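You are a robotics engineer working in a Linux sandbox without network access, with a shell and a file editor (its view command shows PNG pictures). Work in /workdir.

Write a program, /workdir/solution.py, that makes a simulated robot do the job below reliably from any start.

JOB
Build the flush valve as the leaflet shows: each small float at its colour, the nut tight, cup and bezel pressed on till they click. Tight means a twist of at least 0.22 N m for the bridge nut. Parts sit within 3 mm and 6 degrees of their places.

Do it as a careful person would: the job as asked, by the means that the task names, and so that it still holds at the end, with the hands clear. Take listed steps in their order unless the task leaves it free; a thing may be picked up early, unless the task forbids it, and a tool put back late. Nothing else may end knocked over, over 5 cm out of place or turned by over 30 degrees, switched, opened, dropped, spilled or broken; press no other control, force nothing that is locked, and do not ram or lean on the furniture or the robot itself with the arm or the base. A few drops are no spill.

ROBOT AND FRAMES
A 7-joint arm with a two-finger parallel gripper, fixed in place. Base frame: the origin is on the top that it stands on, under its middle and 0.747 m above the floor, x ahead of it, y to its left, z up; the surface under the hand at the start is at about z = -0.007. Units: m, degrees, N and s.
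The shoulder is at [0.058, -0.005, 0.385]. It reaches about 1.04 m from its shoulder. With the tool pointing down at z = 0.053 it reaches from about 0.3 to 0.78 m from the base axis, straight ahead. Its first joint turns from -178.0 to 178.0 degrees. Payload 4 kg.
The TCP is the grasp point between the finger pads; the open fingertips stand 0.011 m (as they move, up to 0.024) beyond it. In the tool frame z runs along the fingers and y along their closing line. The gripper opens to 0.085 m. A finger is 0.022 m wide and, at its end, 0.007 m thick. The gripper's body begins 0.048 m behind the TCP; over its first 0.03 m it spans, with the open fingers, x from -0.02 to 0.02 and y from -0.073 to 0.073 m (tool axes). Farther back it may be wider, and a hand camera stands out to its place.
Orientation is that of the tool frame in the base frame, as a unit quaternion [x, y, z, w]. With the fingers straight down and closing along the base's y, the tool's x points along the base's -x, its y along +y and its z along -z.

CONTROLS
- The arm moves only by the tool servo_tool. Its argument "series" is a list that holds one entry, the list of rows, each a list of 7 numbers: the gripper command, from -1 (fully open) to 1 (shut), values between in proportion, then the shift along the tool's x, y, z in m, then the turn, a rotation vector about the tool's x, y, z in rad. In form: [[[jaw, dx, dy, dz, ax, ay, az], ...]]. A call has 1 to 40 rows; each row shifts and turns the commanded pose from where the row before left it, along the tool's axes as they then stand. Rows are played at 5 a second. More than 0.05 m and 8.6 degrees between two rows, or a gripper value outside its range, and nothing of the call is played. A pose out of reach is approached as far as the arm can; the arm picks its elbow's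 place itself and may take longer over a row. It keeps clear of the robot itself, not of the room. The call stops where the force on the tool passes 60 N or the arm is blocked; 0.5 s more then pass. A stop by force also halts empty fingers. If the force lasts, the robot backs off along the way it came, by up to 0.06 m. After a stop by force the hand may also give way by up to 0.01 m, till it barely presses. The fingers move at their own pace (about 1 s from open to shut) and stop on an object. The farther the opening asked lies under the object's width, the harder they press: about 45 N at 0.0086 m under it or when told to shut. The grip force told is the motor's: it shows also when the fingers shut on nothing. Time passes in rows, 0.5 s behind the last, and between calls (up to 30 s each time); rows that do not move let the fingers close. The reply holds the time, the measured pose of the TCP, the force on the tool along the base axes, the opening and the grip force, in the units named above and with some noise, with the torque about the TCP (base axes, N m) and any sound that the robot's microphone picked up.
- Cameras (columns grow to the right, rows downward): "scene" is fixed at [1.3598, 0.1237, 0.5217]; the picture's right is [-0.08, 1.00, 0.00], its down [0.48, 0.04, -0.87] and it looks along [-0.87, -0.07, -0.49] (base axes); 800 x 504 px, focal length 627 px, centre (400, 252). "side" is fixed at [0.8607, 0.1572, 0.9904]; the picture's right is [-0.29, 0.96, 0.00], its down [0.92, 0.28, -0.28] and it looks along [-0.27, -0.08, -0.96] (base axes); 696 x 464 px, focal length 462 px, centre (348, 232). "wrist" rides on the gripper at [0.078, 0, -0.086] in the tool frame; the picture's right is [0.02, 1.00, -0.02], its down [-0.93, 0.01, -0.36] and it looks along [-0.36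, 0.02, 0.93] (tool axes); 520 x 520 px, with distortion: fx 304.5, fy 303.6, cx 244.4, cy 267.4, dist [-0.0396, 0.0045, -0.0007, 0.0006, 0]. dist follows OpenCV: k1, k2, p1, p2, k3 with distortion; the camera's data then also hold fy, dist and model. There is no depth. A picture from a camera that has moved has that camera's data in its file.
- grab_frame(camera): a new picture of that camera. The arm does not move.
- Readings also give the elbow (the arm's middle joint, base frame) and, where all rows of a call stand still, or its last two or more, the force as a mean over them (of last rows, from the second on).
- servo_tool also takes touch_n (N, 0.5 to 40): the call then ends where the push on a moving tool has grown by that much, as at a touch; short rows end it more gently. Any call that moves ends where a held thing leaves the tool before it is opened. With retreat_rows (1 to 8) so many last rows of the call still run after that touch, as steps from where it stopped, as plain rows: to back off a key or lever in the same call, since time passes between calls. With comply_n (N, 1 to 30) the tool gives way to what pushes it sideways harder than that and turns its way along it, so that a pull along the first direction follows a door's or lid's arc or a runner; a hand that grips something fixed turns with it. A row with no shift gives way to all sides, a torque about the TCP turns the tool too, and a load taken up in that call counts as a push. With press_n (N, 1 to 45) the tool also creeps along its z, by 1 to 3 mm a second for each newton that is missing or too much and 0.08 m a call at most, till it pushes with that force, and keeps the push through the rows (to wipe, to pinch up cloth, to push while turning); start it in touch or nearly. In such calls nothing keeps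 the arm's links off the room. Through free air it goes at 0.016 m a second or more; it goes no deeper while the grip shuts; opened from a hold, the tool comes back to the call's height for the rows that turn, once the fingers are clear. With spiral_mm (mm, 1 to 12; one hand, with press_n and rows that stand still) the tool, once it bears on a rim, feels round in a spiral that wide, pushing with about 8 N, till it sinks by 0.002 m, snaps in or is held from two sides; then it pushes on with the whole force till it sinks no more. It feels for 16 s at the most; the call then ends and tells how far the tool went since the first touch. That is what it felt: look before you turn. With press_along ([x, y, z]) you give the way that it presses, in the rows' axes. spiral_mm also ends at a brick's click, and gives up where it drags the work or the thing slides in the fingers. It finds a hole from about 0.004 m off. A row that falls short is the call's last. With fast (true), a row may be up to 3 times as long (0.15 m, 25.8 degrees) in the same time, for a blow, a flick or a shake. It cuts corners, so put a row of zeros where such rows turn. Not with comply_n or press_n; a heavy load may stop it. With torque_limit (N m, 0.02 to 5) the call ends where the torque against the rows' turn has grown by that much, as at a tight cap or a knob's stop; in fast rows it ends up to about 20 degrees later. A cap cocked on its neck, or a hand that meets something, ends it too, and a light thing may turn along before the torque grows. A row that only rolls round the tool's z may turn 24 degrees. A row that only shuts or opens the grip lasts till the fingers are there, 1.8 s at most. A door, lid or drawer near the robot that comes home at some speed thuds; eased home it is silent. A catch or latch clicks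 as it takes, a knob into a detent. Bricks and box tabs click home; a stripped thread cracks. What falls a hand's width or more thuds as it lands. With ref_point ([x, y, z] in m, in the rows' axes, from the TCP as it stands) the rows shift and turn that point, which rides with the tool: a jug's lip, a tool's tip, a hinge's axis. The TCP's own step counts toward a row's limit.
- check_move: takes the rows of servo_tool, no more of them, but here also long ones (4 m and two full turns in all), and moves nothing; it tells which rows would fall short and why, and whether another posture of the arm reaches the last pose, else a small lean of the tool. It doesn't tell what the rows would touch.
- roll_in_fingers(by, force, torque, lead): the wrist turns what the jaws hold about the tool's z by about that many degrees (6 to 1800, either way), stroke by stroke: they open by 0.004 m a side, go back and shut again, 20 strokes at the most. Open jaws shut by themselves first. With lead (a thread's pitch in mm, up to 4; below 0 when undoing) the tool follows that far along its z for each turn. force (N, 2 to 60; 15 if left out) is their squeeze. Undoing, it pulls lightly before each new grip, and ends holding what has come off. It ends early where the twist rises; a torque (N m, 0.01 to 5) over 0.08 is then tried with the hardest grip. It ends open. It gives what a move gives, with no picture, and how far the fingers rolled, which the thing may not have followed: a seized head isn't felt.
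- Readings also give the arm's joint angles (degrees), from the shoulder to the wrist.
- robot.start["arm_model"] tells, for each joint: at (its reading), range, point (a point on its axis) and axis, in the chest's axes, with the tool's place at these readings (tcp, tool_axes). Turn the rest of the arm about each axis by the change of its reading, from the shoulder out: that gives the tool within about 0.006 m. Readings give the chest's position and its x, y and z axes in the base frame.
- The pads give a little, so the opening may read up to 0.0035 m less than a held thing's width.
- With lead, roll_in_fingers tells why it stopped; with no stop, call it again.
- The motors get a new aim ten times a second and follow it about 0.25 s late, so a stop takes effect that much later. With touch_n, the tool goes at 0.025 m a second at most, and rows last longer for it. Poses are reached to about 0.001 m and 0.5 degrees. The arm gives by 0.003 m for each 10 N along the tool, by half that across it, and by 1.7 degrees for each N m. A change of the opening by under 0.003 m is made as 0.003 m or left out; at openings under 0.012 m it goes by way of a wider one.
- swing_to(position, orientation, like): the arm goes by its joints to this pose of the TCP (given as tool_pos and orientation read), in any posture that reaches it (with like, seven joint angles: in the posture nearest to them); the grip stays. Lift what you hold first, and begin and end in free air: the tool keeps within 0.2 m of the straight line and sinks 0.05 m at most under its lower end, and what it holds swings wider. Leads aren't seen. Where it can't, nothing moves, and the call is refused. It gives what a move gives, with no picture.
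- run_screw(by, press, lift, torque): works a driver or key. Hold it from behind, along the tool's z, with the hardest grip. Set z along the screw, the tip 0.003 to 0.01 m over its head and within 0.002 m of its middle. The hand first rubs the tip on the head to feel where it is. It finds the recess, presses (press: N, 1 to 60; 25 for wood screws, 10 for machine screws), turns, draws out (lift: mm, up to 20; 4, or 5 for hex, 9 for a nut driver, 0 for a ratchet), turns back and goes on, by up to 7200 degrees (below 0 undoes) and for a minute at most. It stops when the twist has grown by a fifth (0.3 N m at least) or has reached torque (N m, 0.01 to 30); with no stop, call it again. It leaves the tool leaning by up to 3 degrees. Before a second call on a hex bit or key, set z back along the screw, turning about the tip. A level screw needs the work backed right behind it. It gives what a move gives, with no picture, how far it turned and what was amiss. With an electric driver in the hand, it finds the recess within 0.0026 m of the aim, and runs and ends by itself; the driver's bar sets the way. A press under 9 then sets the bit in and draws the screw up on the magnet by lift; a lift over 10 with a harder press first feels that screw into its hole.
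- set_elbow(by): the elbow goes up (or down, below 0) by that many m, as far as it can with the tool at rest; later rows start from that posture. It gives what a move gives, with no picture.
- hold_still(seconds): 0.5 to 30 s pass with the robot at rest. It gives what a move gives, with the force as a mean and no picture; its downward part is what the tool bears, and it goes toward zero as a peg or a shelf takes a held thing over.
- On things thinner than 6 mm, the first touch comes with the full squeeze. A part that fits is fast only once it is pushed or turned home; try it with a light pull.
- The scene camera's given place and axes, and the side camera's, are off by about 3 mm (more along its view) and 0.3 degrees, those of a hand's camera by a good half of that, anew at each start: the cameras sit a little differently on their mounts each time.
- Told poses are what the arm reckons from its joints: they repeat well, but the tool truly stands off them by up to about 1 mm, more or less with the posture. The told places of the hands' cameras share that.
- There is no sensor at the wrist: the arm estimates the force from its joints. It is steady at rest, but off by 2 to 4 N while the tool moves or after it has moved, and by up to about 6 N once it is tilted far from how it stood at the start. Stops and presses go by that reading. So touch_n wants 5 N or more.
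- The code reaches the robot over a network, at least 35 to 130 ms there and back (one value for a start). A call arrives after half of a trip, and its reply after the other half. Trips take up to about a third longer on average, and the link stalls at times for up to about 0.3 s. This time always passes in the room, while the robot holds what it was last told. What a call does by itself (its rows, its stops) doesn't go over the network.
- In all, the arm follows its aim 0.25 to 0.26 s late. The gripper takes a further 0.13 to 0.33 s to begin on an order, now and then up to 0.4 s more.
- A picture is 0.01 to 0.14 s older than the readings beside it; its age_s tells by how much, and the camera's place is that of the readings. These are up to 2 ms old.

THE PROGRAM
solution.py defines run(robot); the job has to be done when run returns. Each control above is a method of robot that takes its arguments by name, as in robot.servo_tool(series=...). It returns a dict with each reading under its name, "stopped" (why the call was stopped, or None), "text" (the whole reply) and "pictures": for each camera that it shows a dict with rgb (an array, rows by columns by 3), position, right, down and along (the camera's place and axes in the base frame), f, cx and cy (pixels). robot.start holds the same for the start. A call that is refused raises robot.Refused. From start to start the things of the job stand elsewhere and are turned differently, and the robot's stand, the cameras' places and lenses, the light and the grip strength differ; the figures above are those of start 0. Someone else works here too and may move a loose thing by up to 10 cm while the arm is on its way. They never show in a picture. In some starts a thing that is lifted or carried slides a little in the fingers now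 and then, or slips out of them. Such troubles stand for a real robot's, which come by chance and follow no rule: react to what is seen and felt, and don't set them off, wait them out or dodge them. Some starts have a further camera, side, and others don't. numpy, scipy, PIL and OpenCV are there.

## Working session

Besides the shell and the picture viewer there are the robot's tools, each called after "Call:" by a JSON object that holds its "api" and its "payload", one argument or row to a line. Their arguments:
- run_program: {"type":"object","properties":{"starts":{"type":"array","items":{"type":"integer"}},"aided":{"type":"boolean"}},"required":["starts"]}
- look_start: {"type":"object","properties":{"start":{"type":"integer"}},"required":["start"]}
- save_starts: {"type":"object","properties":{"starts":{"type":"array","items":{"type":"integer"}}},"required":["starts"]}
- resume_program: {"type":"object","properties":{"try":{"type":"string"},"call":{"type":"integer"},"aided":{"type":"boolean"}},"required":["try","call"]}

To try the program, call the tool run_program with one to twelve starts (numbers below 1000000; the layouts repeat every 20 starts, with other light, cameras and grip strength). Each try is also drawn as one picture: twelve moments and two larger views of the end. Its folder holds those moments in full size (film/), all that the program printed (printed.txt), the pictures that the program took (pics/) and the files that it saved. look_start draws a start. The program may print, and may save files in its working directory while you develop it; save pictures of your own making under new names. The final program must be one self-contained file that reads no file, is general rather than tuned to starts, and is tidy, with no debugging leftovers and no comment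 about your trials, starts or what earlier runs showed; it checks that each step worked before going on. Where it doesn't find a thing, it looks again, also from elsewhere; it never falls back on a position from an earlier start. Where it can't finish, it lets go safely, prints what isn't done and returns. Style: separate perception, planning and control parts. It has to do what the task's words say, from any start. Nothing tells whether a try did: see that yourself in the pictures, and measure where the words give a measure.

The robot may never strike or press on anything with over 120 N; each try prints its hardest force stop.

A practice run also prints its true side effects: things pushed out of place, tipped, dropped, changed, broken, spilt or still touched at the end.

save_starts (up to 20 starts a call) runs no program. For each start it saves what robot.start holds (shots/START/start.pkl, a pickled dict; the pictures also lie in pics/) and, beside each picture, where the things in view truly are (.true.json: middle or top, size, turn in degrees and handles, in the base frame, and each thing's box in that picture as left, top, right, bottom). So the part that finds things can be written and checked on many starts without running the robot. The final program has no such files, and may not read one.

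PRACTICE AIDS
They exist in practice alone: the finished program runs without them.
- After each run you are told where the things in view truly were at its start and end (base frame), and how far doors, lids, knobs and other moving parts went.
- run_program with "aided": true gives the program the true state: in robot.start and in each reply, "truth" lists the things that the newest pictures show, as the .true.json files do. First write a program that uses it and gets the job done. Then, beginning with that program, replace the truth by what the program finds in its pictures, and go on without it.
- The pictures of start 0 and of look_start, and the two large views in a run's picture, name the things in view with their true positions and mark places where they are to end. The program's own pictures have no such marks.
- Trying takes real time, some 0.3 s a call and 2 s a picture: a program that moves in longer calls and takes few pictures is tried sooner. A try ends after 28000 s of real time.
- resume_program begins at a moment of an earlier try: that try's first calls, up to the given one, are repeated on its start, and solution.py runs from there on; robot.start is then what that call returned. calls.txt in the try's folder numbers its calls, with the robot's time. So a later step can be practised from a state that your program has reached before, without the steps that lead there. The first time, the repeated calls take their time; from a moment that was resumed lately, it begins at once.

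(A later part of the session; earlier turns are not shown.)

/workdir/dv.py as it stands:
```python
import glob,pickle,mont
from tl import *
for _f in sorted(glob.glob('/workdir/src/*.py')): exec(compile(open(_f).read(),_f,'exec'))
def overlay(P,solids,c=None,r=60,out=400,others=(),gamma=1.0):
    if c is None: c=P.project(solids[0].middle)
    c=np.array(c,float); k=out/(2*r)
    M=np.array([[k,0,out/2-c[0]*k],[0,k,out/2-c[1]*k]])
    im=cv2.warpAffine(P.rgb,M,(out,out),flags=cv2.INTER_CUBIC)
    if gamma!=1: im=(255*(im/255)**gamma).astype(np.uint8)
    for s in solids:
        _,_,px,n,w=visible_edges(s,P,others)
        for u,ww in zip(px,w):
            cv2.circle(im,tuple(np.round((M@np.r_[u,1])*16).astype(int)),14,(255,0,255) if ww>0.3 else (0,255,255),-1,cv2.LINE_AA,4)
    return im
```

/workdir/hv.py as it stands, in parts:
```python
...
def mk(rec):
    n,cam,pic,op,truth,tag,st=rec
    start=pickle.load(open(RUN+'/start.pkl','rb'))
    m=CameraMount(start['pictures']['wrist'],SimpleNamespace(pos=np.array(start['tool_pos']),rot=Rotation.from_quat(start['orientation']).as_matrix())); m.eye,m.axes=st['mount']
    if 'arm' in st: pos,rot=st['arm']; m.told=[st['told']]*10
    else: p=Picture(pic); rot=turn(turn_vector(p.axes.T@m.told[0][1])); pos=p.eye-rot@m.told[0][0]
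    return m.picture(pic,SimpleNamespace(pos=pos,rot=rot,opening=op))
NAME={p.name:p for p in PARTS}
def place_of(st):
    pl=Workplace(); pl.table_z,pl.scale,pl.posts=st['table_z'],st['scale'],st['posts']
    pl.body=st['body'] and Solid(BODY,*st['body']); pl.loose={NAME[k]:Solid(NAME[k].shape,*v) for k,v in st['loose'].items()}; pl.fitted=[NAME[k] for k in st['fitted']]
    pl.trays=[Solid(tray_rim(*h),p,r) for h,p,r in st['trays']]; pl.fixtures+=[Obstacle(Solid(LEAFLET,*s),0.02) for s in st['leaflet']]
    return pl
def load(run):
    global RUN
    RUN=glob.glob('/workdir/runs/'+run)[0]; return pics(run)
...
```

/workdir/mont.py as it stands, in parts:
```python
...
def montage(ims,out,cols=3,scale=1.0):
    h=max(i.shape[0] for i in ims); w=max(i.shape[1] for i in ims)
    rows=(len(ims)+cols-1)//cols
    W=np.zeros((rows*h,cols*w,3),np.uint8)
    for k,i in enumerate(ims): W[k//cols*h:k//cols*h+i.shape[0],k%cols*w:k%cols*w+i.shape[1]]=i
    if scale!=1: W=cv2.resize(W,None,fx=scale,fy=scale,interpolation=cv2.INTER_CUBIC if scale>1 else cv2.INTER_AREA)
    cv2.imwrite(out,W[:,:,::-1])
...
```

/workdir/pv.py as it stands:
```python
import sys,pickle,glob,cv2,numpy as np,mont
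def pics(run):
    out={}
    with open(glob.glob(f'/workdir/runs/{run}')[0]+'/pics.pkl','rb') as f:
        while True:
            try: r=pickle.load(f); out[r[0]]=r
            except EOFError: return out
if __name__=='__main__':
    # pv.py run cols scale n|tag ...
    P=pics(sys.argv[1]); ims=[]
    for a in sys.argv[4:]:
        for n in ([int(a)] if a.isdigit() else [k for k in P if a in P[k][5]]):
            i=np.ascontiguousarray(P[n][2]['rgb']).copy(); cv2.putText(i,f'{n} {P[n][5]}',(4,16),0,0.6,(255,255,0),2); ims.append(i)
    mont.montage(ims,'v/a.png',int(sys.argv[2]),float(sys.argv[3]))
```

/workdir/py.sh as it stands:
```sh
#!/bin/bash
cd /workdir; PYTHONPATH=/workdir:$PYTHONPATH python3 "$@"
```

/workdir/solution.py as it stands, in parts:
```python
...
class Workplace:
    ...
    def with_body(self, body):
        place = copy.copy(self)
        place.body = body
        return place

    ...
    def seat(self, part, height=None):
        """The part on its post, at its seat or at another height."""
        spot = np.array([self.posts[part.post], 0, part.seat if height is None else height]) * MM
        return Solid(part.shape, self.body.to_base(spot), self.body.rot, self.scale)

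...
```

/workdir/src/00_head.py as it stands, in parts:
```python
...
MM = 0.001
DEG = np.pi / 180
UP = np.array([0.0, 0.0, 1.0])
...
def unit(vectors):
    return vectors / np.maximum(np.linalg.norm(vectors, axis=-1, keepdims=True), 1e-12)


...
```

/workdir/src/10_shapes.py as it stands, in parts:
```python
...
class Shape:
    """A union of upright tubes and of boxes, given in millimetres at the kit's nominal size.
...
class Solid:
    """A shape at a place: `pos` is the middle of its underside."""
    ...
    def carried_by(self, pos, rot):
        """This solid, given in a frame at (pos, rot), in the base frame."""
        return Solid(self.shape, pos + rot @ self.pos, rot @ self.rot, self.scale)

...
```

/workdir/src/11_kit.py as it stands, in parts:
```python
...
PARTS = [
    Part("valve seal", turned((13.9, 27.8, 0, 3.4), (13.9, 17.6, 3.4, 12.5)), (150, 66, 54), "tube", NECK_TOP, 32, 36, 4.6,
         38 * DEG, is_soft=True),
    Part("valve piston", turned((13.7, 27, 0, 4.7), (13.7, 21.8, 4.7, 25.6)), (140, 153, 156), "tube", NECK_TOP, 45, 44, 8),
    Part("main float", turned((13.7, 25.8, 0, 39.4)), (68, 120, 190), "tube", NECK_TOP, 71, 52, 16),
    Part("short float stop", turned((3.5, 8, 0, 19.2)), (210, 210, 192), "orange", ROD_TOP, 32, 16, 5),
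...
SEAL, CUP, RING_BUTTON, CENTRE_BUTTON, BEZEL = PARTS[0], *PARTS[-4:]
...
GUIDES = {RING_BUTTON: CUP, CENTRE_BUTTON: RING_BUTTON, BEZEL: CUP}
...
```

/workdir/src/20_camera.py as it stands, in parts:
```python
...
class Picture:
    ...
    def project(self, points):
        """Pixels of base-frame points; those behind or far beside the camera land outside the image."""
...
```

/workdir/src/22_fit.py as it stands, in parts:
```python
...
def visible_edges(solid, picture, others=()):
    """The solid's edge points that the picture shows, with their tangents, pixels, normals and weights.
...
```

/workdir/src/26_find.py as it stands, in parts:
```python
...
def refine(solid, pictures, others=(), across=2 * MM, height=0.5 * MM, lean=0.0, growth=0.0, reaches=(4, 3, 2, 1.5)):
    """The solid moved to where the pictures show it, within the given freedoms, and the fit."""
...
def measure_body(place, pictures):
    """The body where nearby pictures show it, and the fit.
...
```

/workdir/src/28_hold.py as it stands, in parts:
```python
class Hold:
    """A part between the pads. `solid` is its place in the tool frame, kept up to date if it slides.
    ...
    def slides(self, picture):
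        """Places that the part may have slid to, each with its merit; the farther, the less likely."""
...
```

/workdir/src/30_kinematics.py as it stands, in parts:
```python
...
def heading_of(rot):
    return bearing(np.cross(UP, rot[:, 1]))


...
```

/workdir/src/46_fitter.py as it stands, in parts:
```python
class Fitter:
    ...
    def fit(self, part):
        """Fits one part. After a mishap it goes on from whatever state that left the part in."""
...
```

```bash
cd /workdir && cat hv.py src/22_fit.py src/20_camera.py
```

```text
import sys
from dv import *
from pv import pics
def mk(rec):
    n,cam,pic,op,truth,tag,st=rec
    start=pickle.load(open(RUN+'/start.pkl','rb'))
    m=CameraMount(start['pictures']['wrist'],SimpleNamespace(pos=np.array(start['tool_pos']),rot=Rotation.from_quat(start['orientation']).as_matrix())); m.eye,m.axes=st['mount']
    if 'arm' in st: pos,rot=st['arm']; m.told=[st['told']]*10
    else: p=Picture(pic); rot=turn(turn_vector(p.axes.T@m.told[0][1])); pos=p.eye-rot@m.told[0][0]
    return m.picture(pic,SimpleNamespace(pos=pos,rot=rot,opening=op))
NAME={p.name:p for p in PARTS}
def place_of(st):
    pl=Workplace(); pl.table_z,pl.scale,pl.posts=st['table_z'],st['scale'],st['posts']
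    pl.body=st['body'] and Solid(BODY,*st['body']); pl.loose={NAME[k]:Solid(NAME[k].shape,*v) for k,v in st['loose'].items()}; pl.fitted=[NAME[k] for k in st['fitted']]
    pl.trays=[Solid(tray_rim(*h),p,r) for h,p,r in st['trays']]; pl.fixtures+=[Obstacle(Solid(LEAFLET,*s),0.02) for s in st['leaflet']]
    return pl
def load(run):
    global RUN
    RUN=glob.glob('/workdir/runs/'+run)[0]; return pics(run)
if __name__=='__main__':
    R=load(sys.argv[1]); ims=[]
    ks=[k for k in R if any(a==str(k) or a in R[k][5] for a in sys.argv[2:])]
    for k in ks:
        P=mk(R[k]); nxt=R[min(j for j in R if j>k)][6]['hold'] or R[k][6]['hold']
        if not nxt: continue
        s=Solid(NAME[nxt[0]].shape,*nxt[2]).carried_by(P.hand.pos,P.hand.rot)
        im=overlay(P,[s],r=90,out=380); cv2.putText(im,str(k),(4,16),0,0.6,(255,255,0),2); ims.append(im)
    mont.montage(ims,'v/a.png',4,1)


def image_edges(solid, picture, local, tangents):
    """Pixels of a solid's edge points, the edges' normals there and how many pixels a metre of edge covers."""
    pixels = picture.project(solid.to_base(local))
    along = (picture.project(solid.to_base(local + tangents * 1e-4)) - pixels) / 1e-4
    return pixels, unit(along[:, ::-1] * (1, -1)), np.linalg.norm(along, axis=1)


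def visible_edges(solid, picture, others=()):
    """The solid's edge points that the picture shows, with their tangents, pixels, normals and weights.

    Points that lie so near another edge that the two blur into one get little weight.
    """
    local, tangents, numbers = solid.shape.outline(solid.to_local(picture.eye))
    seen = picture.shows(solid.to_base(local), others)
    local, tangents, numbers = local[seen], tangents[seen], numbers[seen]
    pixels, normals, stretch = image_edges(solid, picture, local, tangents)
    weights = np.ones(len(local))
    if len(local) > 1:
        weights = np.clip(stretch / np.percentile(stretch, 75), 0, 1)
        pairs = cKDTree(pixels).query_pairs(5.0, output_type="ndarray")
        a, b = np.r_[pairs, pairs[:, ::-1]].T
        gap = np.abs(((pixels[a] - pixels[b]) * normals[a]).sum(1))
        crowded = (numbers[a] != numbers[b]) & (np.abs((normals[a] * normals[b]).sum(1)) > 0.9)
        weights[np.unique(a[crowded & (gap > 0.6) & (gap < 2.6)])] *= 0.25
    return local, tangents, pixels, normals, weights


def find_edges(picture, pixels, normals, reach):
    """Offset along each normal to the best nearby colour step, and how clear that step is (0 to 1)."""
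    steps = np.arange(-reach - 0.5, reach + 0.6, 0.5)
    spots = pixels[:, None] + steps[:, None] * normals[:, None]
    normal, tangent = normals[:, None], (normals[:, ::-1] * (1, -1))[:, None]
    change = sum(picture.colours(spots + k * tangent + 0.75 * normal)
                 - picture.colours(spots + k * tangent - 0.75 * normal) for k in (-1, 0, 1))
    size = np.linalg.norm(change, axis=-1) / 3
    left, middle, right = size[:, :-2], size[:, 1:-1], size[:, 2:]
    merit = np.sqrt(middle) * ((middle >= left) & (middle > right)) * np.exp(-0.5 * (steps[1:-1] / reach) ** 2)
    rows, best = np.arange(len(pixels)), merit.argmax(1)
    left, middle, right = left[rows, best], middle[rows, best], right[rows, best]
    offset = steps[1:-1][best] + np.clip(0.25 * (right - left) / np.maximum(2 * middle - left - right, 1e-6), -0.3, 0.3)
    return offset, np.clip((middle - 4) / 14, 0, 1) * (merit[rows, best] > 0)


@dataclass
class Fit:
    values: np.ndarray
    spread: np.ndarray
    support: float
    shown: float


def fit_edges(place, spread, pictures, others=(), reaches=(4, 3, 2, 1.5)):
    """Fits place(values, picture) -> Solid to the pictures' edges, from zeros with the given prior spread.

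    `support` is the share of the visible outline that lies on an edge, `shown` how much outline was visible.
    """
    spread = np.asarray(spread, float)
    values, identity = np.zeros(len(spread)), np.eye(len(spread))
    result = Fit(values, spread, 0.0, 0.0)
    for reach in reaches:
        found = []
        for picture in pictures:
            local, _, pixels, normals, weights = visible_edges(place(values * spread, picture), picture, others)
            if len(local) > 5:
                nudged = [picture.project(place((values + 0.01 * e) * spread, picture).to_base(local)) for e in identity]
                slopes = np.stack([((n - pixels) * normals).sum(1) / 0.01 for n in nudged], 1)
                found.append((slopes, weights, *find_edges(picture, pixels, normals, reach)))
        if not found:
            return Fit(values * spread, spread, 0.0, 0.0)
        slopes, weights, offsets, clearness = (np.concatenate(column) for column in zip(*found))
        step = np.zeros(len(spread))
        for softness in reach * np.array([1.0, 0.6, 0.4, 0.3, 0.3]):
            trust = weights * clearness / (1 + ((offsets - slopes @ step) / softness) ** 2) ** 2
            normal = slopes.T @ (slopes * trust[:, None]) + identity
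            step = np.linalg.solve(normal, slopes.T @ (trust * offsets) - values)
        values = values + step
        on_edge = (np.abs(offsets - slopes @ step) < 0.9) * np.minimum(3 * clearness, 1)
        result = Fit(values * spread, np.sqrt(np.diag(np.linalg.inv(normal))) * spread,
                     float(weights @ on_edge / weights.sum()), float(weights.sum()))
    return result


def edge_scores(solid, picture, shifts, others=()):
    """How well the solid's outline lies on the picture's edges (0 to 1) for each of many small shifts."""
    local, _, _, normals, weights = visible_edges(solid, picture, others)
    if len(local) < 10:
        return np.zeros(len(shifts))
    keep = slice(None, None, 1 + len(local) // 200)
    pixels = picture.project(solid.to_base(local[keep]) + np.asarray(shifts)[:, None])
    contrast = picture.contrast(pixels, normals[keep]) * picture.inside(pixels)
    return contrast / (contrast + 15) @ weights[keep] / weights[keep].sum()


def grid(reach, step, first=(1, 0, 0), second=(0, 1, 0)):
    """Shifts that fill a disc in the plane of two directions."""
    ticks = np.arange(-int(reach / step), int(reach / step) + 1) * step
    a, b = (g.ravel() for g in np.meshgrid(ticks, ticks))
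    keep = np.hypot(a, b) <= reach + 1e-9
    return np.outer(a[keep], first) + np.outer(b[keep], second)


# ======================================================================================================
# Perception
# ======================================================================================================

class Picture:
    """One image with the camera that took it; `axes` holds right, down and along as rows."""

    def __init__(self, data):
        self.rgb = np.asarray(data["rgb"], np.uint8)
        self.eye = np.array(data["position"], float)
        self.axes = np.array([data["right"], data["down"], data["along"]], float)
        self.focal = np.array([data["f"], data.get("fy", data["f"])], float)
        self.centre = np.array([data["cx"], data["cy"]], float) - PIXEL_SHIFT
        self.lens = np.array(data.get("dist", np.zeros(5)), float)
        self.size = np.array(self.rgb.shape[1::-1])
        self.hand = self.held = None
        self.smooth = cv2.GaussianBlur(self.rgb.astype(np.float32), (0, 0), 0.7)

    def project(self, points):
        """Pixels of base-frame points; those behind or far beside the camera land outside the image."""
        local = (points - self.eye) @ self.axes.T
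        depth = np.maximum(local[..., 2], 1e-4)
        x, y = local[..., 0] / depth, local[..., 1] / depth
        k1, k2, p1, p2, k3 = self.lens
        xc, yc = np.clip(x, -2, 2), np.clip(y, -2, 2)
        r2 = np.minimum(x * x + y * y, 2.2)
        gain = 1 + r2 * (k1 + r2 * (k2 + r2 * k3))
        u = x * gain + 2 * p1 * xc * yc + p2 * (r2 + 2 * xc * xc)
        v = y * gain + 2 * p2 * xc * yc + p1 * (r2 + 2 * yc * yc)
        return np.clip(np.stack([u, v], -1), -20, 20) * self.focal + self.centre

    def rays(self, pixels):
        """Base-frame directions of the lines of sight through pixels."""
        matrix = np.array([[self.focal[0], 0, self.centre[0]], [0, self.focal[1], self.centre[1]], [0, 0, 1]])
        flat = cv2.undistortPoints(np.asarray(pixels, float).reshape(-1, 1, 2), matrix, self.lens)[:, 0]
        return np.c_[flat, np.ones(len(flat))] @ self.axes

    def on_level(self, pixels, z):
        """Where the lines of sight through pixels meet the level plane at height z."""
        rays = self.rays(pixels)
        return self.eye + rays * ((z - self.eye[2]) / np.minimum(rays[:, 2:], -0.05))

    def inside(self, pixels, border=3):
        return ((pixels >= border) & (pixels <= self.size - 1 - border)).all(-1)

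    def shows(self, points, solids=(), border=3):
        """Which points lie in the image with neither the hand nor one of the solids before them."""
        seen = self.inside(self.project(points), border)
        for solid in filter(None, [self.hand, self.held, *solids]):
            if seen.any():
                seen[seen] = ~solid.hides(points[seen], self.eye)
        return seen

    @cached_property
    def clear(self):
        """An image that is 1 where neither the hand nor the picture's border is near, and 0 elsewhere."""
        pixels = np.stack(np.meshgrid(*(np.arange(1.5, size, 4) for size in self.size)), -1)
        seen = self.shows(self.eye + 0.5 * self.rays(pixels)).reshape(pixels.shape[:2])
        return cv2.erode(cv2.resize(seen.astype(np.float32), tuple(self.size)), np.ones((5, 5)))

    def colours(self, pixels):
        return sample(self.smooth, pixels)

    def contrast(self, pixels, normals):
        """Size of the colour step across each pixel along its normal, with the step along the edge taken off."""
        across = self.colours(pixels + normals) - self.colours(pixels - normals)
        tangents = normals[..., ::-1] * (1, -1)
        along = self.colours(pixels + tangents) - self.colours(pixels - tangents)
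        return np.maximum(np.linalg.norm(across, axis=-1) - 1.5 * np.linalg.norm(along, axis=-1), 0)


def sample(image, pixels):
    """Bilinear lookup for any array of pixels."""
    flat = np.asarray(pixels, np.float32).reshape(-1, 2)
    grid = np.zeros((len(flat) // 1024 + 1, 1024, 2), np.float32)
    grid.reshape(-1, 2)[:len(flat)] = flat
    values = cv2.remap(image, grid, None, cv2.INTER_LINEAR, borderMode=cv2.BORDER_REPLICATE)
    return values.reshape(-1, *image.shape[2:])[:len(flat)].reshape(*np.shape(pixels)[:-1], *image.shape[2:])
```

```bash
cd /workdir && cat > k1.py <<'EOF'
from hv import *
import hv
np.set_printoptions(precision=1,suppress=True,linewidth=200)
def pic(R,n):
    P=mk(R[n]); h=R[min(j for j in R if j>n)][6]['hold'] or R[n][6]['hold']
    P.held=Solid(NAME[h[0]].shape,*h[1]).carried_by(P.hand.pos,P.hand.rot); return P
def sets(R,name):
    ks=sorted(R); out=[]
    for i,k in enumerate(ks):
        if R[k][5]=='insert '+name and R[ks[i-1]][5]=='put '+name: out.append(ks[i-2:i+1])
    return out
if __name__=='__main__':
  for name in sys.argv[1:]:
    part=NAME[name]; print(name)
    for run in sorted(glob.glob('/workdir/runs/028*')+glob.glob('/workdir/runs/036*')):
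        R=load(run.split('/')[-1])
        for ns in sets(R,name):
            P=[pic(R,n) for n in ns]; pl=place_of(R[ns[-1]][6]); body,_=measure_body(pl,P); pl=pl.with_body(body)
            others=[pl.seat(o) for o in pl.fitted if o is not GUIDES[part]]; s=pl.seat(GUIDES[part])
            ax=np.array([unit(np.cross(UP,P[2].hand.rot[:,1])),P[2].hand.rot[:,1]])
            o=''
            for Q in (P[:1],P[1:2],P[:2],P[2:],P):
                g,f=refine(s,Q,others,across=MM); o+=' | %s %.2f %3d'%(ax@(g.pos-s.pos)/MM,f.support,f.shown)
            print(run[-11:],ns[-1],o)
EOF
./py.sh k1.py "button bezel" "ring button" "centre button"
```

```text
button bezel
028_start36 445  | [-0.6  0.2] 0.80  63 | [0.1 0.7] 0.65  62 | [-0.1  0.4] 0.59 118 | [0. 0.] 0.00   0 | [-0.1  0.4] 0.59 118
028_start38 454  | [0.8 0.1] 0.89  61 | [0.6 0.5] 0.86  63 | [0.7 0.4] 0.87 115 | [0. 0.] 0.00   0 | [0.7 0.4] 0.87 115
028_start39 479  | [-0.1  0.8] 0.51  51 | [-0.6 -1.2] 0.71  60 | [-0.5 -1.3] 0.70 124 | [0. 0.] 0.00   0 | [-0.5 -1.3] 0.70 124
028_start40 448  | [-0.6 -0. ] 0.59  60 | [-0.6  0.4] 0.75  78 | [-0.6  0.3] 0.66 132 | [0. 0.] 0.00   0 | [-0.6  0.3] 0.66 132
036_start57 464  | [-0.5 -0.4] 0.86  81 | [-0.2  0.1] 0.89  50 | [-0.3 -0.3] 0.79 130 | [0. 0.] 0.00   0 | [-0.3 -0.3] 0.79 130
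036_start61 441  | [-0.7  0.4] 0.77  51 | [ 0.9 -1.3] 0.61  56 | [ 1.1 -1.2] 0.49 111 | [0. 0.] 0.00   0 | [ 1.1 -1.2] 0.49 111
036_start61 560  | [-0.3  0.1] 0.69  46 | [ 0.  -0.2] 0.94  51 | [-0.3 -0.3] 0.88 120 | [0. 0.] 0.00   0 | [-0.3 -0.3] 0.88 120
036_start62 446  | [-0.7 -0.5] 0.92  62 | [0.8 0.2] 0.77  59 | [-0.5 -0.2] 0.55 117 | [0. 0.] 0.00   0 | [-0.5 -0.2] 0.55 117
036_start62 485  | [-0.1  0.2] 0.87  37 | [1.  0.3] 0.71  63 | [0.4 0.4] 0.56 108 | [0. 0.] 0.00   0 | [0.4 0.4] 0.56 108
036_start63 453  | [-0.3  0.1] 0.78  50 | [ 0.  -0.1] 0.68  50 | [-0.1  0. ] 0.66  86 | [0. 0.] 0.00   0 | [-0.1  0. ] 0.66  86
036_start64 440  | [-0.  -0.6] 0.64  69 | [-0.3 -1.7] 0.45  45 | [ 0.2 -0.2] 0.64 100 | [0. 0.] 0.00   0 | [ 0.2 -0.2] 0.64 100
036_start65 471  | [0.7 0.1] 0.70  57 | [0.3 0.1] 0.83  65 | [0.4 0.1] 0.71 116 | [0. 0.] 0.00   0 | [0.4 0.1] 0.71 116
ring button
028_start36 382  | [0.3 0.3] 0.81 214 | [0.4 0.2] 0.86 217 | [0.4 0.2] 0.84 430 | [0.3 0.1] 0.79  20 | [0.4 0.2] 0.84 450
028_start38 393  | [0.9 0.4] 0.84 207 | [0.8 0.4] 0.90 212 | [0.8 0.4] 0.86 419 | [0.9 0.2] 0.78  25 | [0.9 0.4] 0.85 445
028_start39 416  | [-0.3 -0.1] 0.87 203 | [-0.5  0.2] 0.89 208 | [-0.3  0. ] 0.87 411 | [-0.3  0. ] 0.58  25 | [-0.3  0. ] 0.85 436
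028_start40 385  | [ 0.1 -0.6] 0.80 209 | [ 0.1 -0.4] 0.84 208 | [ 0.1 -0.5] 0.84 418 | [-0.3  0. ] 0.76  28 | [ 0.2 -0.5] 0.83 457
036_start57 374  | [-0.2 -0.1] 0.81 217 | [-0.1  0. ] 0.84 211 | [-0.  -0.1] 0.83 429 | [-0.5  0.6] 0.79  23 | [-0.  -0.1] 0.82 453
036_start61 376  | [-0.2  0.3] 0.95 189 | [-0.4  0.2] 0.86 209 | [-0.3  0.3] 0.91 399 | [-0.1  0.5] 1.00  30 | [-0.3  0.3] 0.91 430
036_start62 384  | [-0.1  0.3] 0.78 211 | [0.6 0.5] 0.80 217 | [0.1 0.4] 0.72 429 | [0.6 0.1] 0.87  46 | [0.5 0.4] 0.69 474
036_start63 389  | [-0.1  0.2] 0.83 196 | [0.2 0.2] 0.89 209 | [0.1 0.2] 0.87 407 | [0.3 0.2] 0.72  43 | [0.1 0.2] 0.85 446
036_start64 377  | [ 0.2 -0.3] 0.88 202 | [ 0.3 -0.2] 0.88 194 | [ 0.3 -0.2] 0.88 395 | [ 0.4 -0.1] 0.73  52 | [ 0.3 -0.2] 0.86 449
036_start65 408  | [-0.1 -0.5] 0.80 208 | [-0.1 -0.3] 0.85 220 | [-0.  -0.5] 0.81 429 | [ 0.1 -0.6] 0.67  22 | [ 0.  -0.5] 0.81 451
centre button
028_start36 413  | [-1.2 -0.2] 0.69 120 | [-0.7  0.7] 0.72 120 | [-0.9  0.3] 0.69 239 | [0.7 0.3] 0.75  38 | [-0.7  0.4] 0.63 281
028_start38 423  | [-0.4  0.3] 0.66 117 | [-0.6  1.1] 0.68 120 | [-0.5  1. ] 0.66 238 | [1.1 0.4] 0.58  34 | [-0.6  0.9] 0.65 262
028_start39 449  | [0.1 0.2] 0.84 136 | [0.1 1. ] 0.84 119 | [0.1 0.8] 0.77 237 | [1.2 0.4] 0.67  38 | [0.1 0.8] 0.74 259
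028_start40 416  | [-0.3 -0.4] 0.77 120 | [-0.4  0.3] 0.75 120 | [-0.3  0.1] 0.69 241 | [ 1.2 -0.3] 0.61  34 | [-0.3  0.1] 0.68 261
036_start57 431  | [-1.   0.3] 0.75 119 | [-0.9  1.1] 0.72 120 | [-0.8  0.8] 0.73 239 | [ 0.9 -0. ] 0.72  27 | [-0.8  0.8] 0.71 262
036_start61 406  | [ 0.2 -0.4] 0.87 136 | [0.2 0.3] 0.86 138 | [0.1 0.1] 0.80 242 | [ 1.  -0.5] 0.71  31 | [0.1 0.1] 0.77 268
036_start62 413  | [-0.4 -0. ] 0.71 120 | [0.4 1.4] 0.79 119 | [-0.3  0. ] 0.61 241 | [ 0.2 -1. ] 0.68  30 | [-0.3  0. ] 0.61 262
036_start63 421  | [-0.9 -0.1] 0.74 120 | [-0.8  1. ] 0.78 119 | [-0.7  0.5] 0.74 238 | [1.  0.3] 0.89  32 | [-0.6  0.5] 0.71 268
036_start64 410  | [-0.1 -0.5] 0.85 138 | [-0.2  0.9] 0.78 120 | [-0.3 -0.3] 0.65 240 | [ 1.8 -0.2] 0.65  33 | [-0.2  0.1] 0.66 265
036_start65 438  | [-1.   0.6] 0.78 134 | [-0.8  1.5] 0.72 120 | [-1.   0.8] 0.67 237 | [ 0.3 -0.1] 0.52  22 | [-0.9  0.8] 0.66 261
```

```bash
cd /workdir && cat > k2.py <<'EOF'
from k1 import *
part=BEZEL; ims=[]
for run,ns in (('036_start61',[436,438,441]),('036_start62',[441,443,446])):
    R=load(run); P=[pic(R,n) for n in ns]; pl=place_of(R[ns[-1]][6]); body,_=measure_body(pl,P); pl=pl.with_body(body)
    s=pl.seat(CUP); others=[pl.seat(o) for o in pl.fitted if o is not CUP]
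    for p in P:
        c=p.project(s.top); r=75; k=520/(2*r)
        M=np.array([[k,0,-(c[0]-r)*k],[0,k,-(c[1]-r)*k]]); im=cv2.warpAffine(p.rgb,M,(520,520),flags=cv2.INTER_CUBIC)
        _,_,px,_,w=visible_edges(s,p,others)
        for q,ww in zip(px,w): cv2.circle(im,tuple(np.int32(M@[*q,1])),1,(255,0,0) if ww>0.3 else (255,0,255),-1)
        ims.append(im)
mont.montage(ims,'v/a.png',3,1)
EOF
./py.sh k2.py
```

```text
(no output)
```

View /workdir/v/a.png

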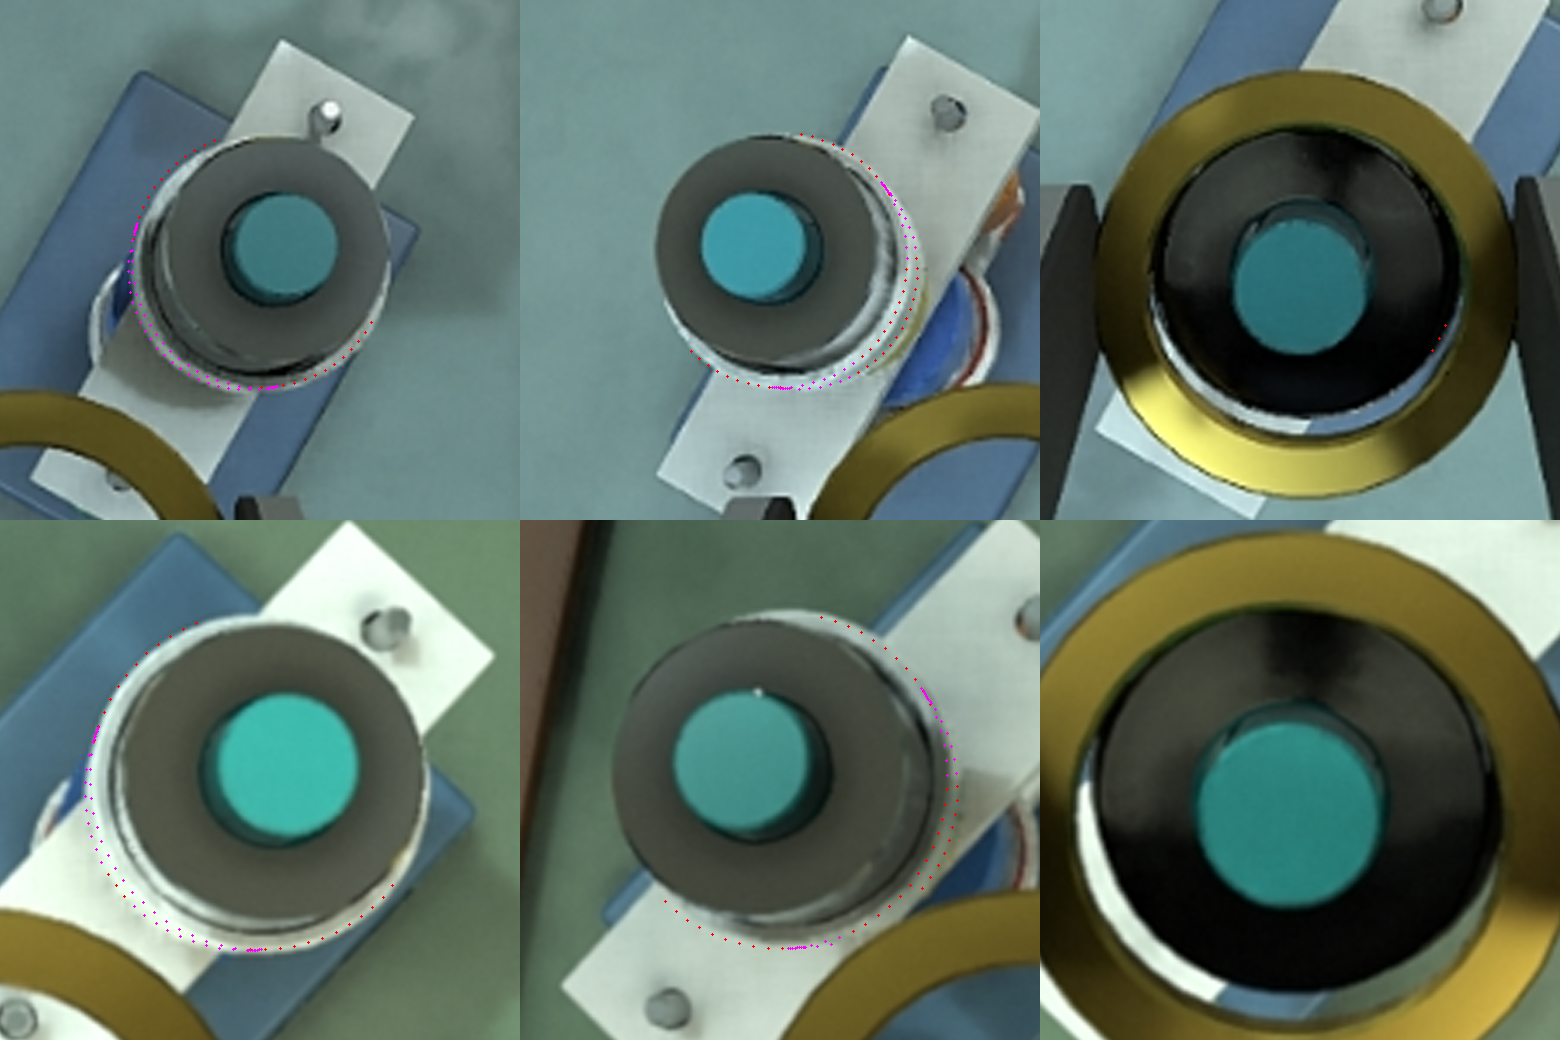

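```bash
cd /workdir && grep -h "on post" runs/028*/log.txt runs/036*/log.txt | grep -E "ring b|centre b" | sed -E 's/  +/ /g' | sort | cut -c1-110; cat > k3.py <<'EOF'
from k1 import *
for run in sorted(glob.glob('/workdir/runs/028*')+glob.glob('/workdir/runs/036*')):
    R=load(run.split('/')[-1]); o=run[-11:]
    T=R[max(R)][4]; pl=place_of(R[max(R)][6])
    zb=T['flush valve body']['centre'][2]-84*MM*pl.scale
    o+=' s %.3f dz %.1f'%(pl.scale,(pl.table_z-zb)/MM)
    for p in PARTS[-4:]: o+=' %.1f'%((T[p.name]['centre'][2]-zb)/pl.scale/MM-p.shape.height/MM/2)
    for name in ('ring button','centre button','button bezel'):
        o+=' h%.0f'%(heading_of(R[sets(R,name)[0][-1]][6]['arm'][1])/DEG)
    ns=sets(R,'centre button')[0]; P=[pic(R,n) for n in ns]; pl=place_of(R[ns[-1]][6])
    others=[pl.seat(o) for o in pl.fitted if o is not RING_BUTTON]; s=pl.seat(RING_BUTTON); ax=np.array([unit(np.cross(UP,P[2].hand.rot[:,1])),P[2].hand.rot[:,1],UP])
    g,f=refine(s,P[:2],others,across=MM,height=2*MM); o+=' | %s %.2f %3d'%(ax@(g.pos-s.pos)/MM,f.support,f.shown)
    print(o)
EOF
./py.sh k3.py
```

```text
on post centre button [ 0.02 0.49 -1.43] lean 0.0 sup 0.98 TRUE d[ 0.7 -0. -0.9] tilt 0
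on post centre button [ 0.09 -0.78 -1.75] lean 0.0 sup 0.98 TRUE d[ 0.9 -1.7 -1.4] tilt 0
on post centre button [ 0.39 -0.33 -1.7 ] lean 0.0 sup 1.00 TRUE d[ 1.4 -0.6 -1.1] tilt 0
on post centre button [ 0.59 0.28 -1.17] lean 0.0 sup 0.91 TRUE d[ 0.1 0.3 -0.7] tilt 0
on post centre button [-0.15 -0.08 -2. ] lean 0.1 sup 0.99 TRUE d[ 0.1 0.2 -1. ] tilt 0
on post centre button [-0.18 -1.16 -2.1 ] lean 0.1 sup 1.00 TRUE d[ 0.2 -2.2 -2.1] tilt 0
on post centre button [-0.29 -0.85 -1.92] lean 0.1 sup 0.95 TRUE d[ 0.6 -0.8 -1.6] tilt 0
on post centre button [-0.5 -0.18 -1.73] lean 0.0 sup 1.00 TRUE d[-0. 0.1 -1.5] tilt 0
on post centre button [-0.64 0.14 -2.16] lean 0.1 sup 1.00 TRUE d[-0. 0.1 -0.9] tilt 0
on post centre button [-0.71 -0.48 -1.32] lean 0.1 sup 0.63 TRUE d[ 0.7 -1.4 -1.9] tilt 0
on post ring button [ 0.01 -0. -1.09] lean 0.1 sup 0.74 TRUE d[ 0.2 0.2 -0.6] tilt 0
on post ring button [ 0.03 -0.39 -1.74] lean 0.1 sup 0.69 TRUE d[ 0.4 -1. -1.7] tilt 0
on post ring button [ 0.12 0.39 -1.78] lean 0.1 sup 0.78 TRUE d[-0.3 0.7 -0.3] tilt 0
on post ring button [ 0.2 -0.34 -0.77] lean 0.1 sup 0.70 TRUE d[ 0.2 -0.4 -0.5] tilt 0
on post ring button [ 0.23 -0.72 -1.57] lean 0.2 sup 0.71 TRUE d[-0.1 -0.8 -0.6] tilt 0
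on post ring button [ 0.26 -0.05 -1.65] lean 0.1 sup 0.75 TRUE d[ 1.1 -0.5 -0.5] tilt 0
on post ring button [ 0.28 -0.25 -1.07] lean 0.0 sup 0.74 TRUE d[ 0.4 0.7 -1.2] tilt 0
on post ring button [ 0.92 -1.26 -1.32] lean 0.1 sup 0.82 TRUE d[ 0.6 -0.7 -1.4] tilt 0
on post ring button [-0.43 -0.03 -1.62] lean 0.2 sup 0.74 TRUE d[ 0.2 -0.7 -1.7] tilt 0
on post ring button [-0.51 -0.33 -0.54] lean 0.2 sup 0.82 TRUE d[-0.4 -0.1 -0.7] tilt 0
028_start36 s 1.047 dz 1.5 157.4 172.8 173.1 175.0 h22 h21 h37 | [-0.5  0.  -1.8] 0.70 241
028_start38 s 0.928 dz 0.3 156.8 172.8 172.6 174.7 h55 h55 h55 | [-0.2  0.6 -1.2] 0.68 237
028_start39 s 0.930 dz 1.0 156.6 172.6 172.4 174.4 h98 h-8 h98 | [ 0.2  0.7 -0.9] 0.80 235
028_start40 s 0.968 dz 0.4 156.3 172.7 172.4 174.7 h35 h35 h-25 | [-0.6  0.2 -0.7] 0.74 239
036_start57 s 0.969 dz 0.2 156.2 172.6 172.3 174.6 h50 h49 h49 | [-0.7  0.7 -1.2] 0.75 239
036_start61 s 0.928 dz 0.1 156.8 172.8 171.5 174.6 h-56 h34 h-56 | [ 0.2 -0.1 -0.9] 0.84 241
036_start62 s 1.036 dz 1.1 157.4 172.9 172.2 175.0 h57 h-33 h57 | [ 0.4  0.2 -2.4] 0.71 238
036_start63 s 1.018 dz 0.2 156.9 172.7 172.1 173.8 h82 h81 h82 | [-0.4  0.2 -2. ] 0.77 239
036_start64 s 0.976 dz 1.6 157.6 172.9 172.5 174.9 h-42 h-42 h-42 | [ 0.2  0.4 -2.3] 0.78 240
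036_start65 s 0.921 dz 1.2 157.4 173.5 173.4 175.3 h25 h-50 h-49 | [-0.6  0.7 -1.3] 0.74 237
```

```bash
cd /workdir && cat > k4.py <<'EOF'
from k1 import *
RIM=Shape(tubes=[(0,0,21.15,24.05,28.9,29)])
E={}
for run in sorted(glob.glob('/workdir/runs/028*')+glob.glob('/workdir/runs/036*')):
    R=load(run.split('/')[-1]); ref=None
    for part in (RING_BUTTON,BEZEL):
      for ns in sets(R,part.name):
        P=[pic(R,n) for n in ns]; pl=place_of(R[ns[-1]][6]); body,_=measure_body(pl,P); pl=pl.with_body(body)
        others=[pl.seat(o) for o in pl.fitted if o is not CUP]; s=pl.seat(CUP); h=heading_of(P[2].hand.rot)
        ax=np.array([unit(np.cross(UP,P[2].hand.rot[:,1])),P[2].hand.rot[:,1]])
        if part is RING_BUTTON:
            g,f=refine(s,P,others,across=MM); ref=ax@(g.pos-s.pos)/MM; h0=h; continue
        o='%s %s ref %s'%(run[-2:],'same' if abs(h-h0)<0.3 else 'diff',ref)
        for k,(sh,kw) in enumerate([(s.shape,dict(across=1e-6)),(s.shape,dict(across=MM)),(s.shape,dict(across=0.4*MM,reaches=(2,1.5,1.5))),(s.shape,dict(across=0.15*MM,reaches=(2,1.5,1.5))),(RIM,dict(across=MM)),(RIM,dict(across=0.4*MM,reaches=(2,1.5,1.5)))]):
            g,f=refine(replace(s,shape=sh),P,others,**kw); d=ax@(g.pos-s.pos)/MM; o+=' | %s %.2f'%(d,f.support)
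            if abs(h-h0)<0.3: E.setdefault(k,[]).append(d-ref)
        print(o)
print({k:round(float(np.sqrt((np.array(v)**2).sum(1).mean())),2) for k,v in E.items()})
EOF
./py.sh k4.py
```

```text
36 same ref [0.4 0.2] | [-0. -0.] 0.48 | [-0.1  0.4] 0.59 | [-0.2  0.2] 0.53 | [-0.  0.] 0.51 | [0.2 0.6] 0.49 | [-0.   0.4] 0.53
38 same ref [0.9 0.4] | [0. 0.] 0.45 | [0.7 0.4] 0.87 | [0.6 0.3] 0.86 | [0.1 0. ] 0.53 | [0.9 0.2] 0.81 | [0.7 0.3] 0.77
39 same ref [-0.3  0. ] | [0. 0.] 0.33 | [-0.5 -1.3] 0.70 | [-0.  0.] 0.32 | [0. 0.] 0.33 | [-0.7 -1. ] 0.62 | [ 0. -0.] 0.37
40 diff ref [ 0.2 -0.5] | [-0.  0.] 0.66 | [-0.6  0.3] 0.66 | [-0.4  0.2] 0.66 | [-0.1 -0. ] 0.69 | [-0.6  0.5] 0.50 | [-0.6  0.4] 0.54
57 same ref [-0.  -0.1] | [-0. -0.] 0.74 | [-0.3 -0.3] 0.79 | [-0.3 -0.2] 0.76 | [-0.1 -0.1] 0.79 | [ 0.  -0.3] 0.85 | [ 0.  -0.3] 0.84
61 same ref [-0.3  0.3] | [-0.  0.] 0.44 | [ 1.1 -1.2] 0.49 | [-0.4  0.7] 0.85 | [-0.1  0.1] 0.44 | [-0.1  1.1] 0.84 | [-0.1  1. ] 0.82
61 diff ref [-0.3  0.3] | [-0.  0.] 0.84 | [-0.3 -0.3] 0.88 | [-0.1 -0.2] 0.86 | [-0.  -0.1] 0.86 | [-0.  -0.5] 0.82 | [-0.  -0.4] 0.79
62 same ref [0.5 0.4] | [-0.  0.] 0.52 | [-0.5 -0.2] 0.55 | [-0.4 -0.1] 0.50 | [-0.1  0. ] 0.59 | [0.8 0.3] 0.61 | [-0.6 -0.4] 0.59
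62 same ref [0.5 0.4] | [-0. -0.] 0.51 | [0.4 0.4] 0.56 | [-0.1  0.1] 0.53 | [-0.1  0.1] 0.52 | [-0.2  0.1] 0.55 | [-0.2  0.1] 0.54
63 same ref [0.1 0.2] | [-0.  0.] 0.65 | [-0.1  0. ] 0.66 | [-0.1  0. ] 0.65 | [-0.  0.] 0.65 | [ 0.1 -0.1] 0.62 | [ 0.1 -0.1] 0.58
64 same ref [ 0.3 -0.2] | [0. 0.] 0.64 | [ 0.2 -0.2] 0.64 | [ 0.2 -0.1] 0.67 | [ 0.1 -0. ] 0.65 | [0.4 0.3] 0.62 | [0.4 0.2] 0.62
65 diff ref [ 0.  -0.5] | [0. 0.] 0.64 | [0.4 0.1] 0.71 | [0.3 0.1] 0.70 | [0.2 0. ] 0.65 | [0.7 0. ] 0.81 | [0.5 0. ] 0.79
{0: 0.5, 1: 0.93, 2: 0.5, 3: 0.47, 4: 0.61, 5: 0.61}
```

```bash
cd /workdir && cat > k5.py <<'EOF'
from k1 import *
for run in sorted(glob.glob('/workdir/runs/028*')+glob.glob('/workdir/runs/03[46]*')):
    R=load(run.split('/')[-1]); ks=sorted(R); t0=None
    for k,k2 in zip(ks,ks[1:]):
        st=R[k][6]; pos,rot=st['arm']
        if R[k][5].startswith('close_on'):
            name=R[k][5][9:]; t0=rot.T@(np.array(R[k][4][name]['centre'])-pos)
        h=st['hold']
        if not h: continue
        H=Hold.__new__(Hold); H.part=NAME[h[0]]; H.solid=Solid(H.part.shape,*h[1]); H.looks=Solid(H.part.shape,*h[2]); H.support=h[3]
        P=mk(R[k]); sup=H.fit(H.looks,P,0.1)[1]; true=(rot.T@(np.array(R[k][4][h[0]]['centre'])-pos)-t0)@H.solid.rot/MM
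        if np.linalg.norm(true)>25: continue
        if sup<0.85*H.support:
            merit,shift,swing=max(H.slides(P),key=lambda s:s[0])
            if merit>sup+0.08: print(run[-11:],k,R[k][5][:22].ljust(22),'sup %.2f/%.2f merit %.2f'%(sup,H.support,merit),shift@H.solid.rot/MM,'%.1f'%(swing[1]/DEG),'true',true,R[k][4][h[0]]['tilt'])
EOF
./py.sh k5.py
```

```text
028_start36 36 put valve seal         sup 0.38/0.54 merit 0.53 [ 0.2 -0.2 -0.4] 0.4 true [-1.1  0.6 -0.7] 1
028_start36 440 put button bezel       sup 0.48/0.74 merit 0.74 [-0.   0.3  0.7] -0.2 true [ 0.4 -0.3  0.8] 0
028_start38 449 put button bezel       sup 0.41/0.86 merit 0.68 [ 0.3 -0.5 -0.4] 0.1 true [-0.2  0.2 -0. ] 0
028_start39 441 pick centre button     sup 0.65/0.81 merit 0.73 [-0.2 -0.2  0.1] 0.0 true [-0.3 -0.3  0.8] 1
028_start39 449 insert centre button   sup 0.58/0.81 merit 0.89 [-0.2 -0.2  0.1] 0.1 true [ 0.5 -0.1  0.6] 1
028_start39 479 insert button bezel    sup 0.52/0.87 merit 0.75 [-0.1 -0.2  1.3] -0.1 true [-0.2  0.1  0.2] 0
028_start40 32 pick valve seal        sup 0.42/0.56 merit 0.52 [ 0.3  0.  -0. ] -0.0 true [-0.7  0.4 -1.4] 2
028_start40 147 insert short float sto sup 0.53/0.85 merit 0.64 [ 0.  -0.2 -0.1] -0.2 true [-1.1  0.4 -0.2] 0
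028_start40 377 pick ring button       sup 0.59/0.78 merit 0.75 [-0.  -0.2 -1.1] 0.0 true [ 0.2 -0.1  0.5] 0
034_start49 56 put valve seal         sup 0.22/0.67 merit 0.64 [ 0.8 -0.8 -2.3] -0.1 true [ 0.1 -0.3 -4.4] 2
034_start50 58 put valve seal         sup 0.32/0.55 merit 0.54 [ 0.3  0.5 -0.7] -0.1 true [-0.3  1.1 -1.5] 3
034_start50 219 pick short float stop  sup 0.46/0.75 merit 0.57 [0.  0.7 0.4] -0.0 true [-0.1 -0.2 -0.1] 0
034_start52 67 put valve seal         sup 0.17/0.53 merit 0.52 [ 1.   1.  -0.7] 0.1 true [ 0.5  2.3 -0.9] 1
036_start57 34 put valve seal         sup 0.30/0.36 merit 0.42 [ 0.5 -0.   0.2] -0.2 true [ 0.2  0.  -0.9] 1
036_start57 374 insert ring button     sup 0.59/0.70 merit 0.72 [-0.4  0.  -2. ] 0.0 true [-0.7 -0.8 -0.1] 0
036_start57 459 put button bezel       sup 0.47/0.83 merit 0.72 [-0.4 -0.  -0.5] 0.3 true [-0.5 -0.5  0.8] 0
036_start57 464 insert button bezel    sup 0.58/0.83 merit 0.69 [0.8 0.  1.6] -0.4 true [-0.7 -0.1  0.8] 0
036_start61 406 insert centre button   sup 0.41/0.64 merit 0.69 [-0.3 -0.   0.1] 0.1 true [0.5 0.1 0.4] 3
036_start61 436 put button bezel       sup 0.44/0.79 merit 0.62 [ 0.5  0.  -0. ] -0.1 true [ 0.4  0.7 -0.2] 0
036_start61 569 insert button bezel    sup 0.63/0.90 merit 0.77 [0.6 0.  0.8] -0.1 true [ 0.3  0.2 -0.4] 0
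036_start62 36 put valve seal         sup 0.36/0.56 merit 0.48 [ 0.1 -0.  -2.5] -0.2 true [ 0.4 -0.6 -1.2] 1
036_start62 64 put valve piston       sup 0.51/0.81 merit 0.60 [ 0.5 -0.  -0.5] -0.4 true [0.7 0.3 0.9] 0
036_start62 160 pick long float stop   sup 0.49/0.86 merit 0.90 [-1.  -0.  -1.7] 0.1 true [-1.1 -0.5  0.3] 0
036_start62 165 put long float stop    sup 0.22/0.86 merit 0.80 [-0.4  0.   0.7] 0.0 true [-1.2 -0.   2.5] 1
036_start62 168 insert long float stop sup 0.13/0.86 merit 0.78 [-0.8  0.   0.5] 0.0 true [-1.5  0.1  4. ] 1
036_start62 330 pick button cup        sup 0.15/0.67 merit 0.60 [-1.3  0.  -0.8] 0.2 true [-1.  -0.8 -0.2] 2
036_start62 413 insert centre button   sup 0.49/0.60 merit 0.62 [-0.3 -0.   0.6] -0.1 true [ 0.6 -0.3  0.9] 2
036_start62 441 put button bezel       sup 0.58/0.81 merit 0.66 [0.4 0.  0.7] -0.4 true [0.7 0.2 0.2] 0
036_start62 455 insert button bezel    sup 0.27/0.81 merit 0.41 [ 0.5 -0.   0.6] 11.7 true [ 0.5  0.8 -0. ] 11
036_start62 480 put button bezel       sup 0.58/0.86 merit 0.69 [ 0.4 -0.   0.3] -0.4 true [ 0.1 -0.6  0.2] 0
036_start63 38 put valve seal         sup 0.45/0.59 merit 0.64 [ 0.5 -0.  -0.4] 0.2 true [-0.3  0.4 -1. ] 1
036_start63 448 put button bezel       sup 0.54/0.88 merit 0.72 [-0.5  0.  -0.9] 0.1 true [ 0.9 -0.1 -1.1] 0
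036_start63 453 insert button bezel    sup 0.69/0.88 merit 0.77 [ 0.1 -0.   0.5] -0.0 true [ 0.6 -0.5 -1. ] 0
036_start64 34 put valve seal         sup 0.44/0.63 merit 0.57 [ 0.3  0.  -0.4] 0.0 true [ 1.3  0.3 -2.1] 1
036_start64 369 pick ring button       sup 0.59/0.79 merit 0.77 [-0.7 -0.  -2.9] 0.0 true [-0.5  0.4 -0. ] 0
036_start65 34 put valve seal         sup 0.42/0.53 merit 0.62 [0.5 0.  0.4] -0.1 true [-0.2 -0.2  0.3] 1
036_start65 400 pick ring button       sup 0.58/0.72 merit 0.69 [-0.1 -0.  -1. ] -0.2 true [ 0.3 -0.1  1.2] 0
036_start65 466 put button bezel       sup 0.46/0.74 merit 0.65 [-0.5  0.  -1.2] 0.1 true [1.  0.6 0. ] 0
```

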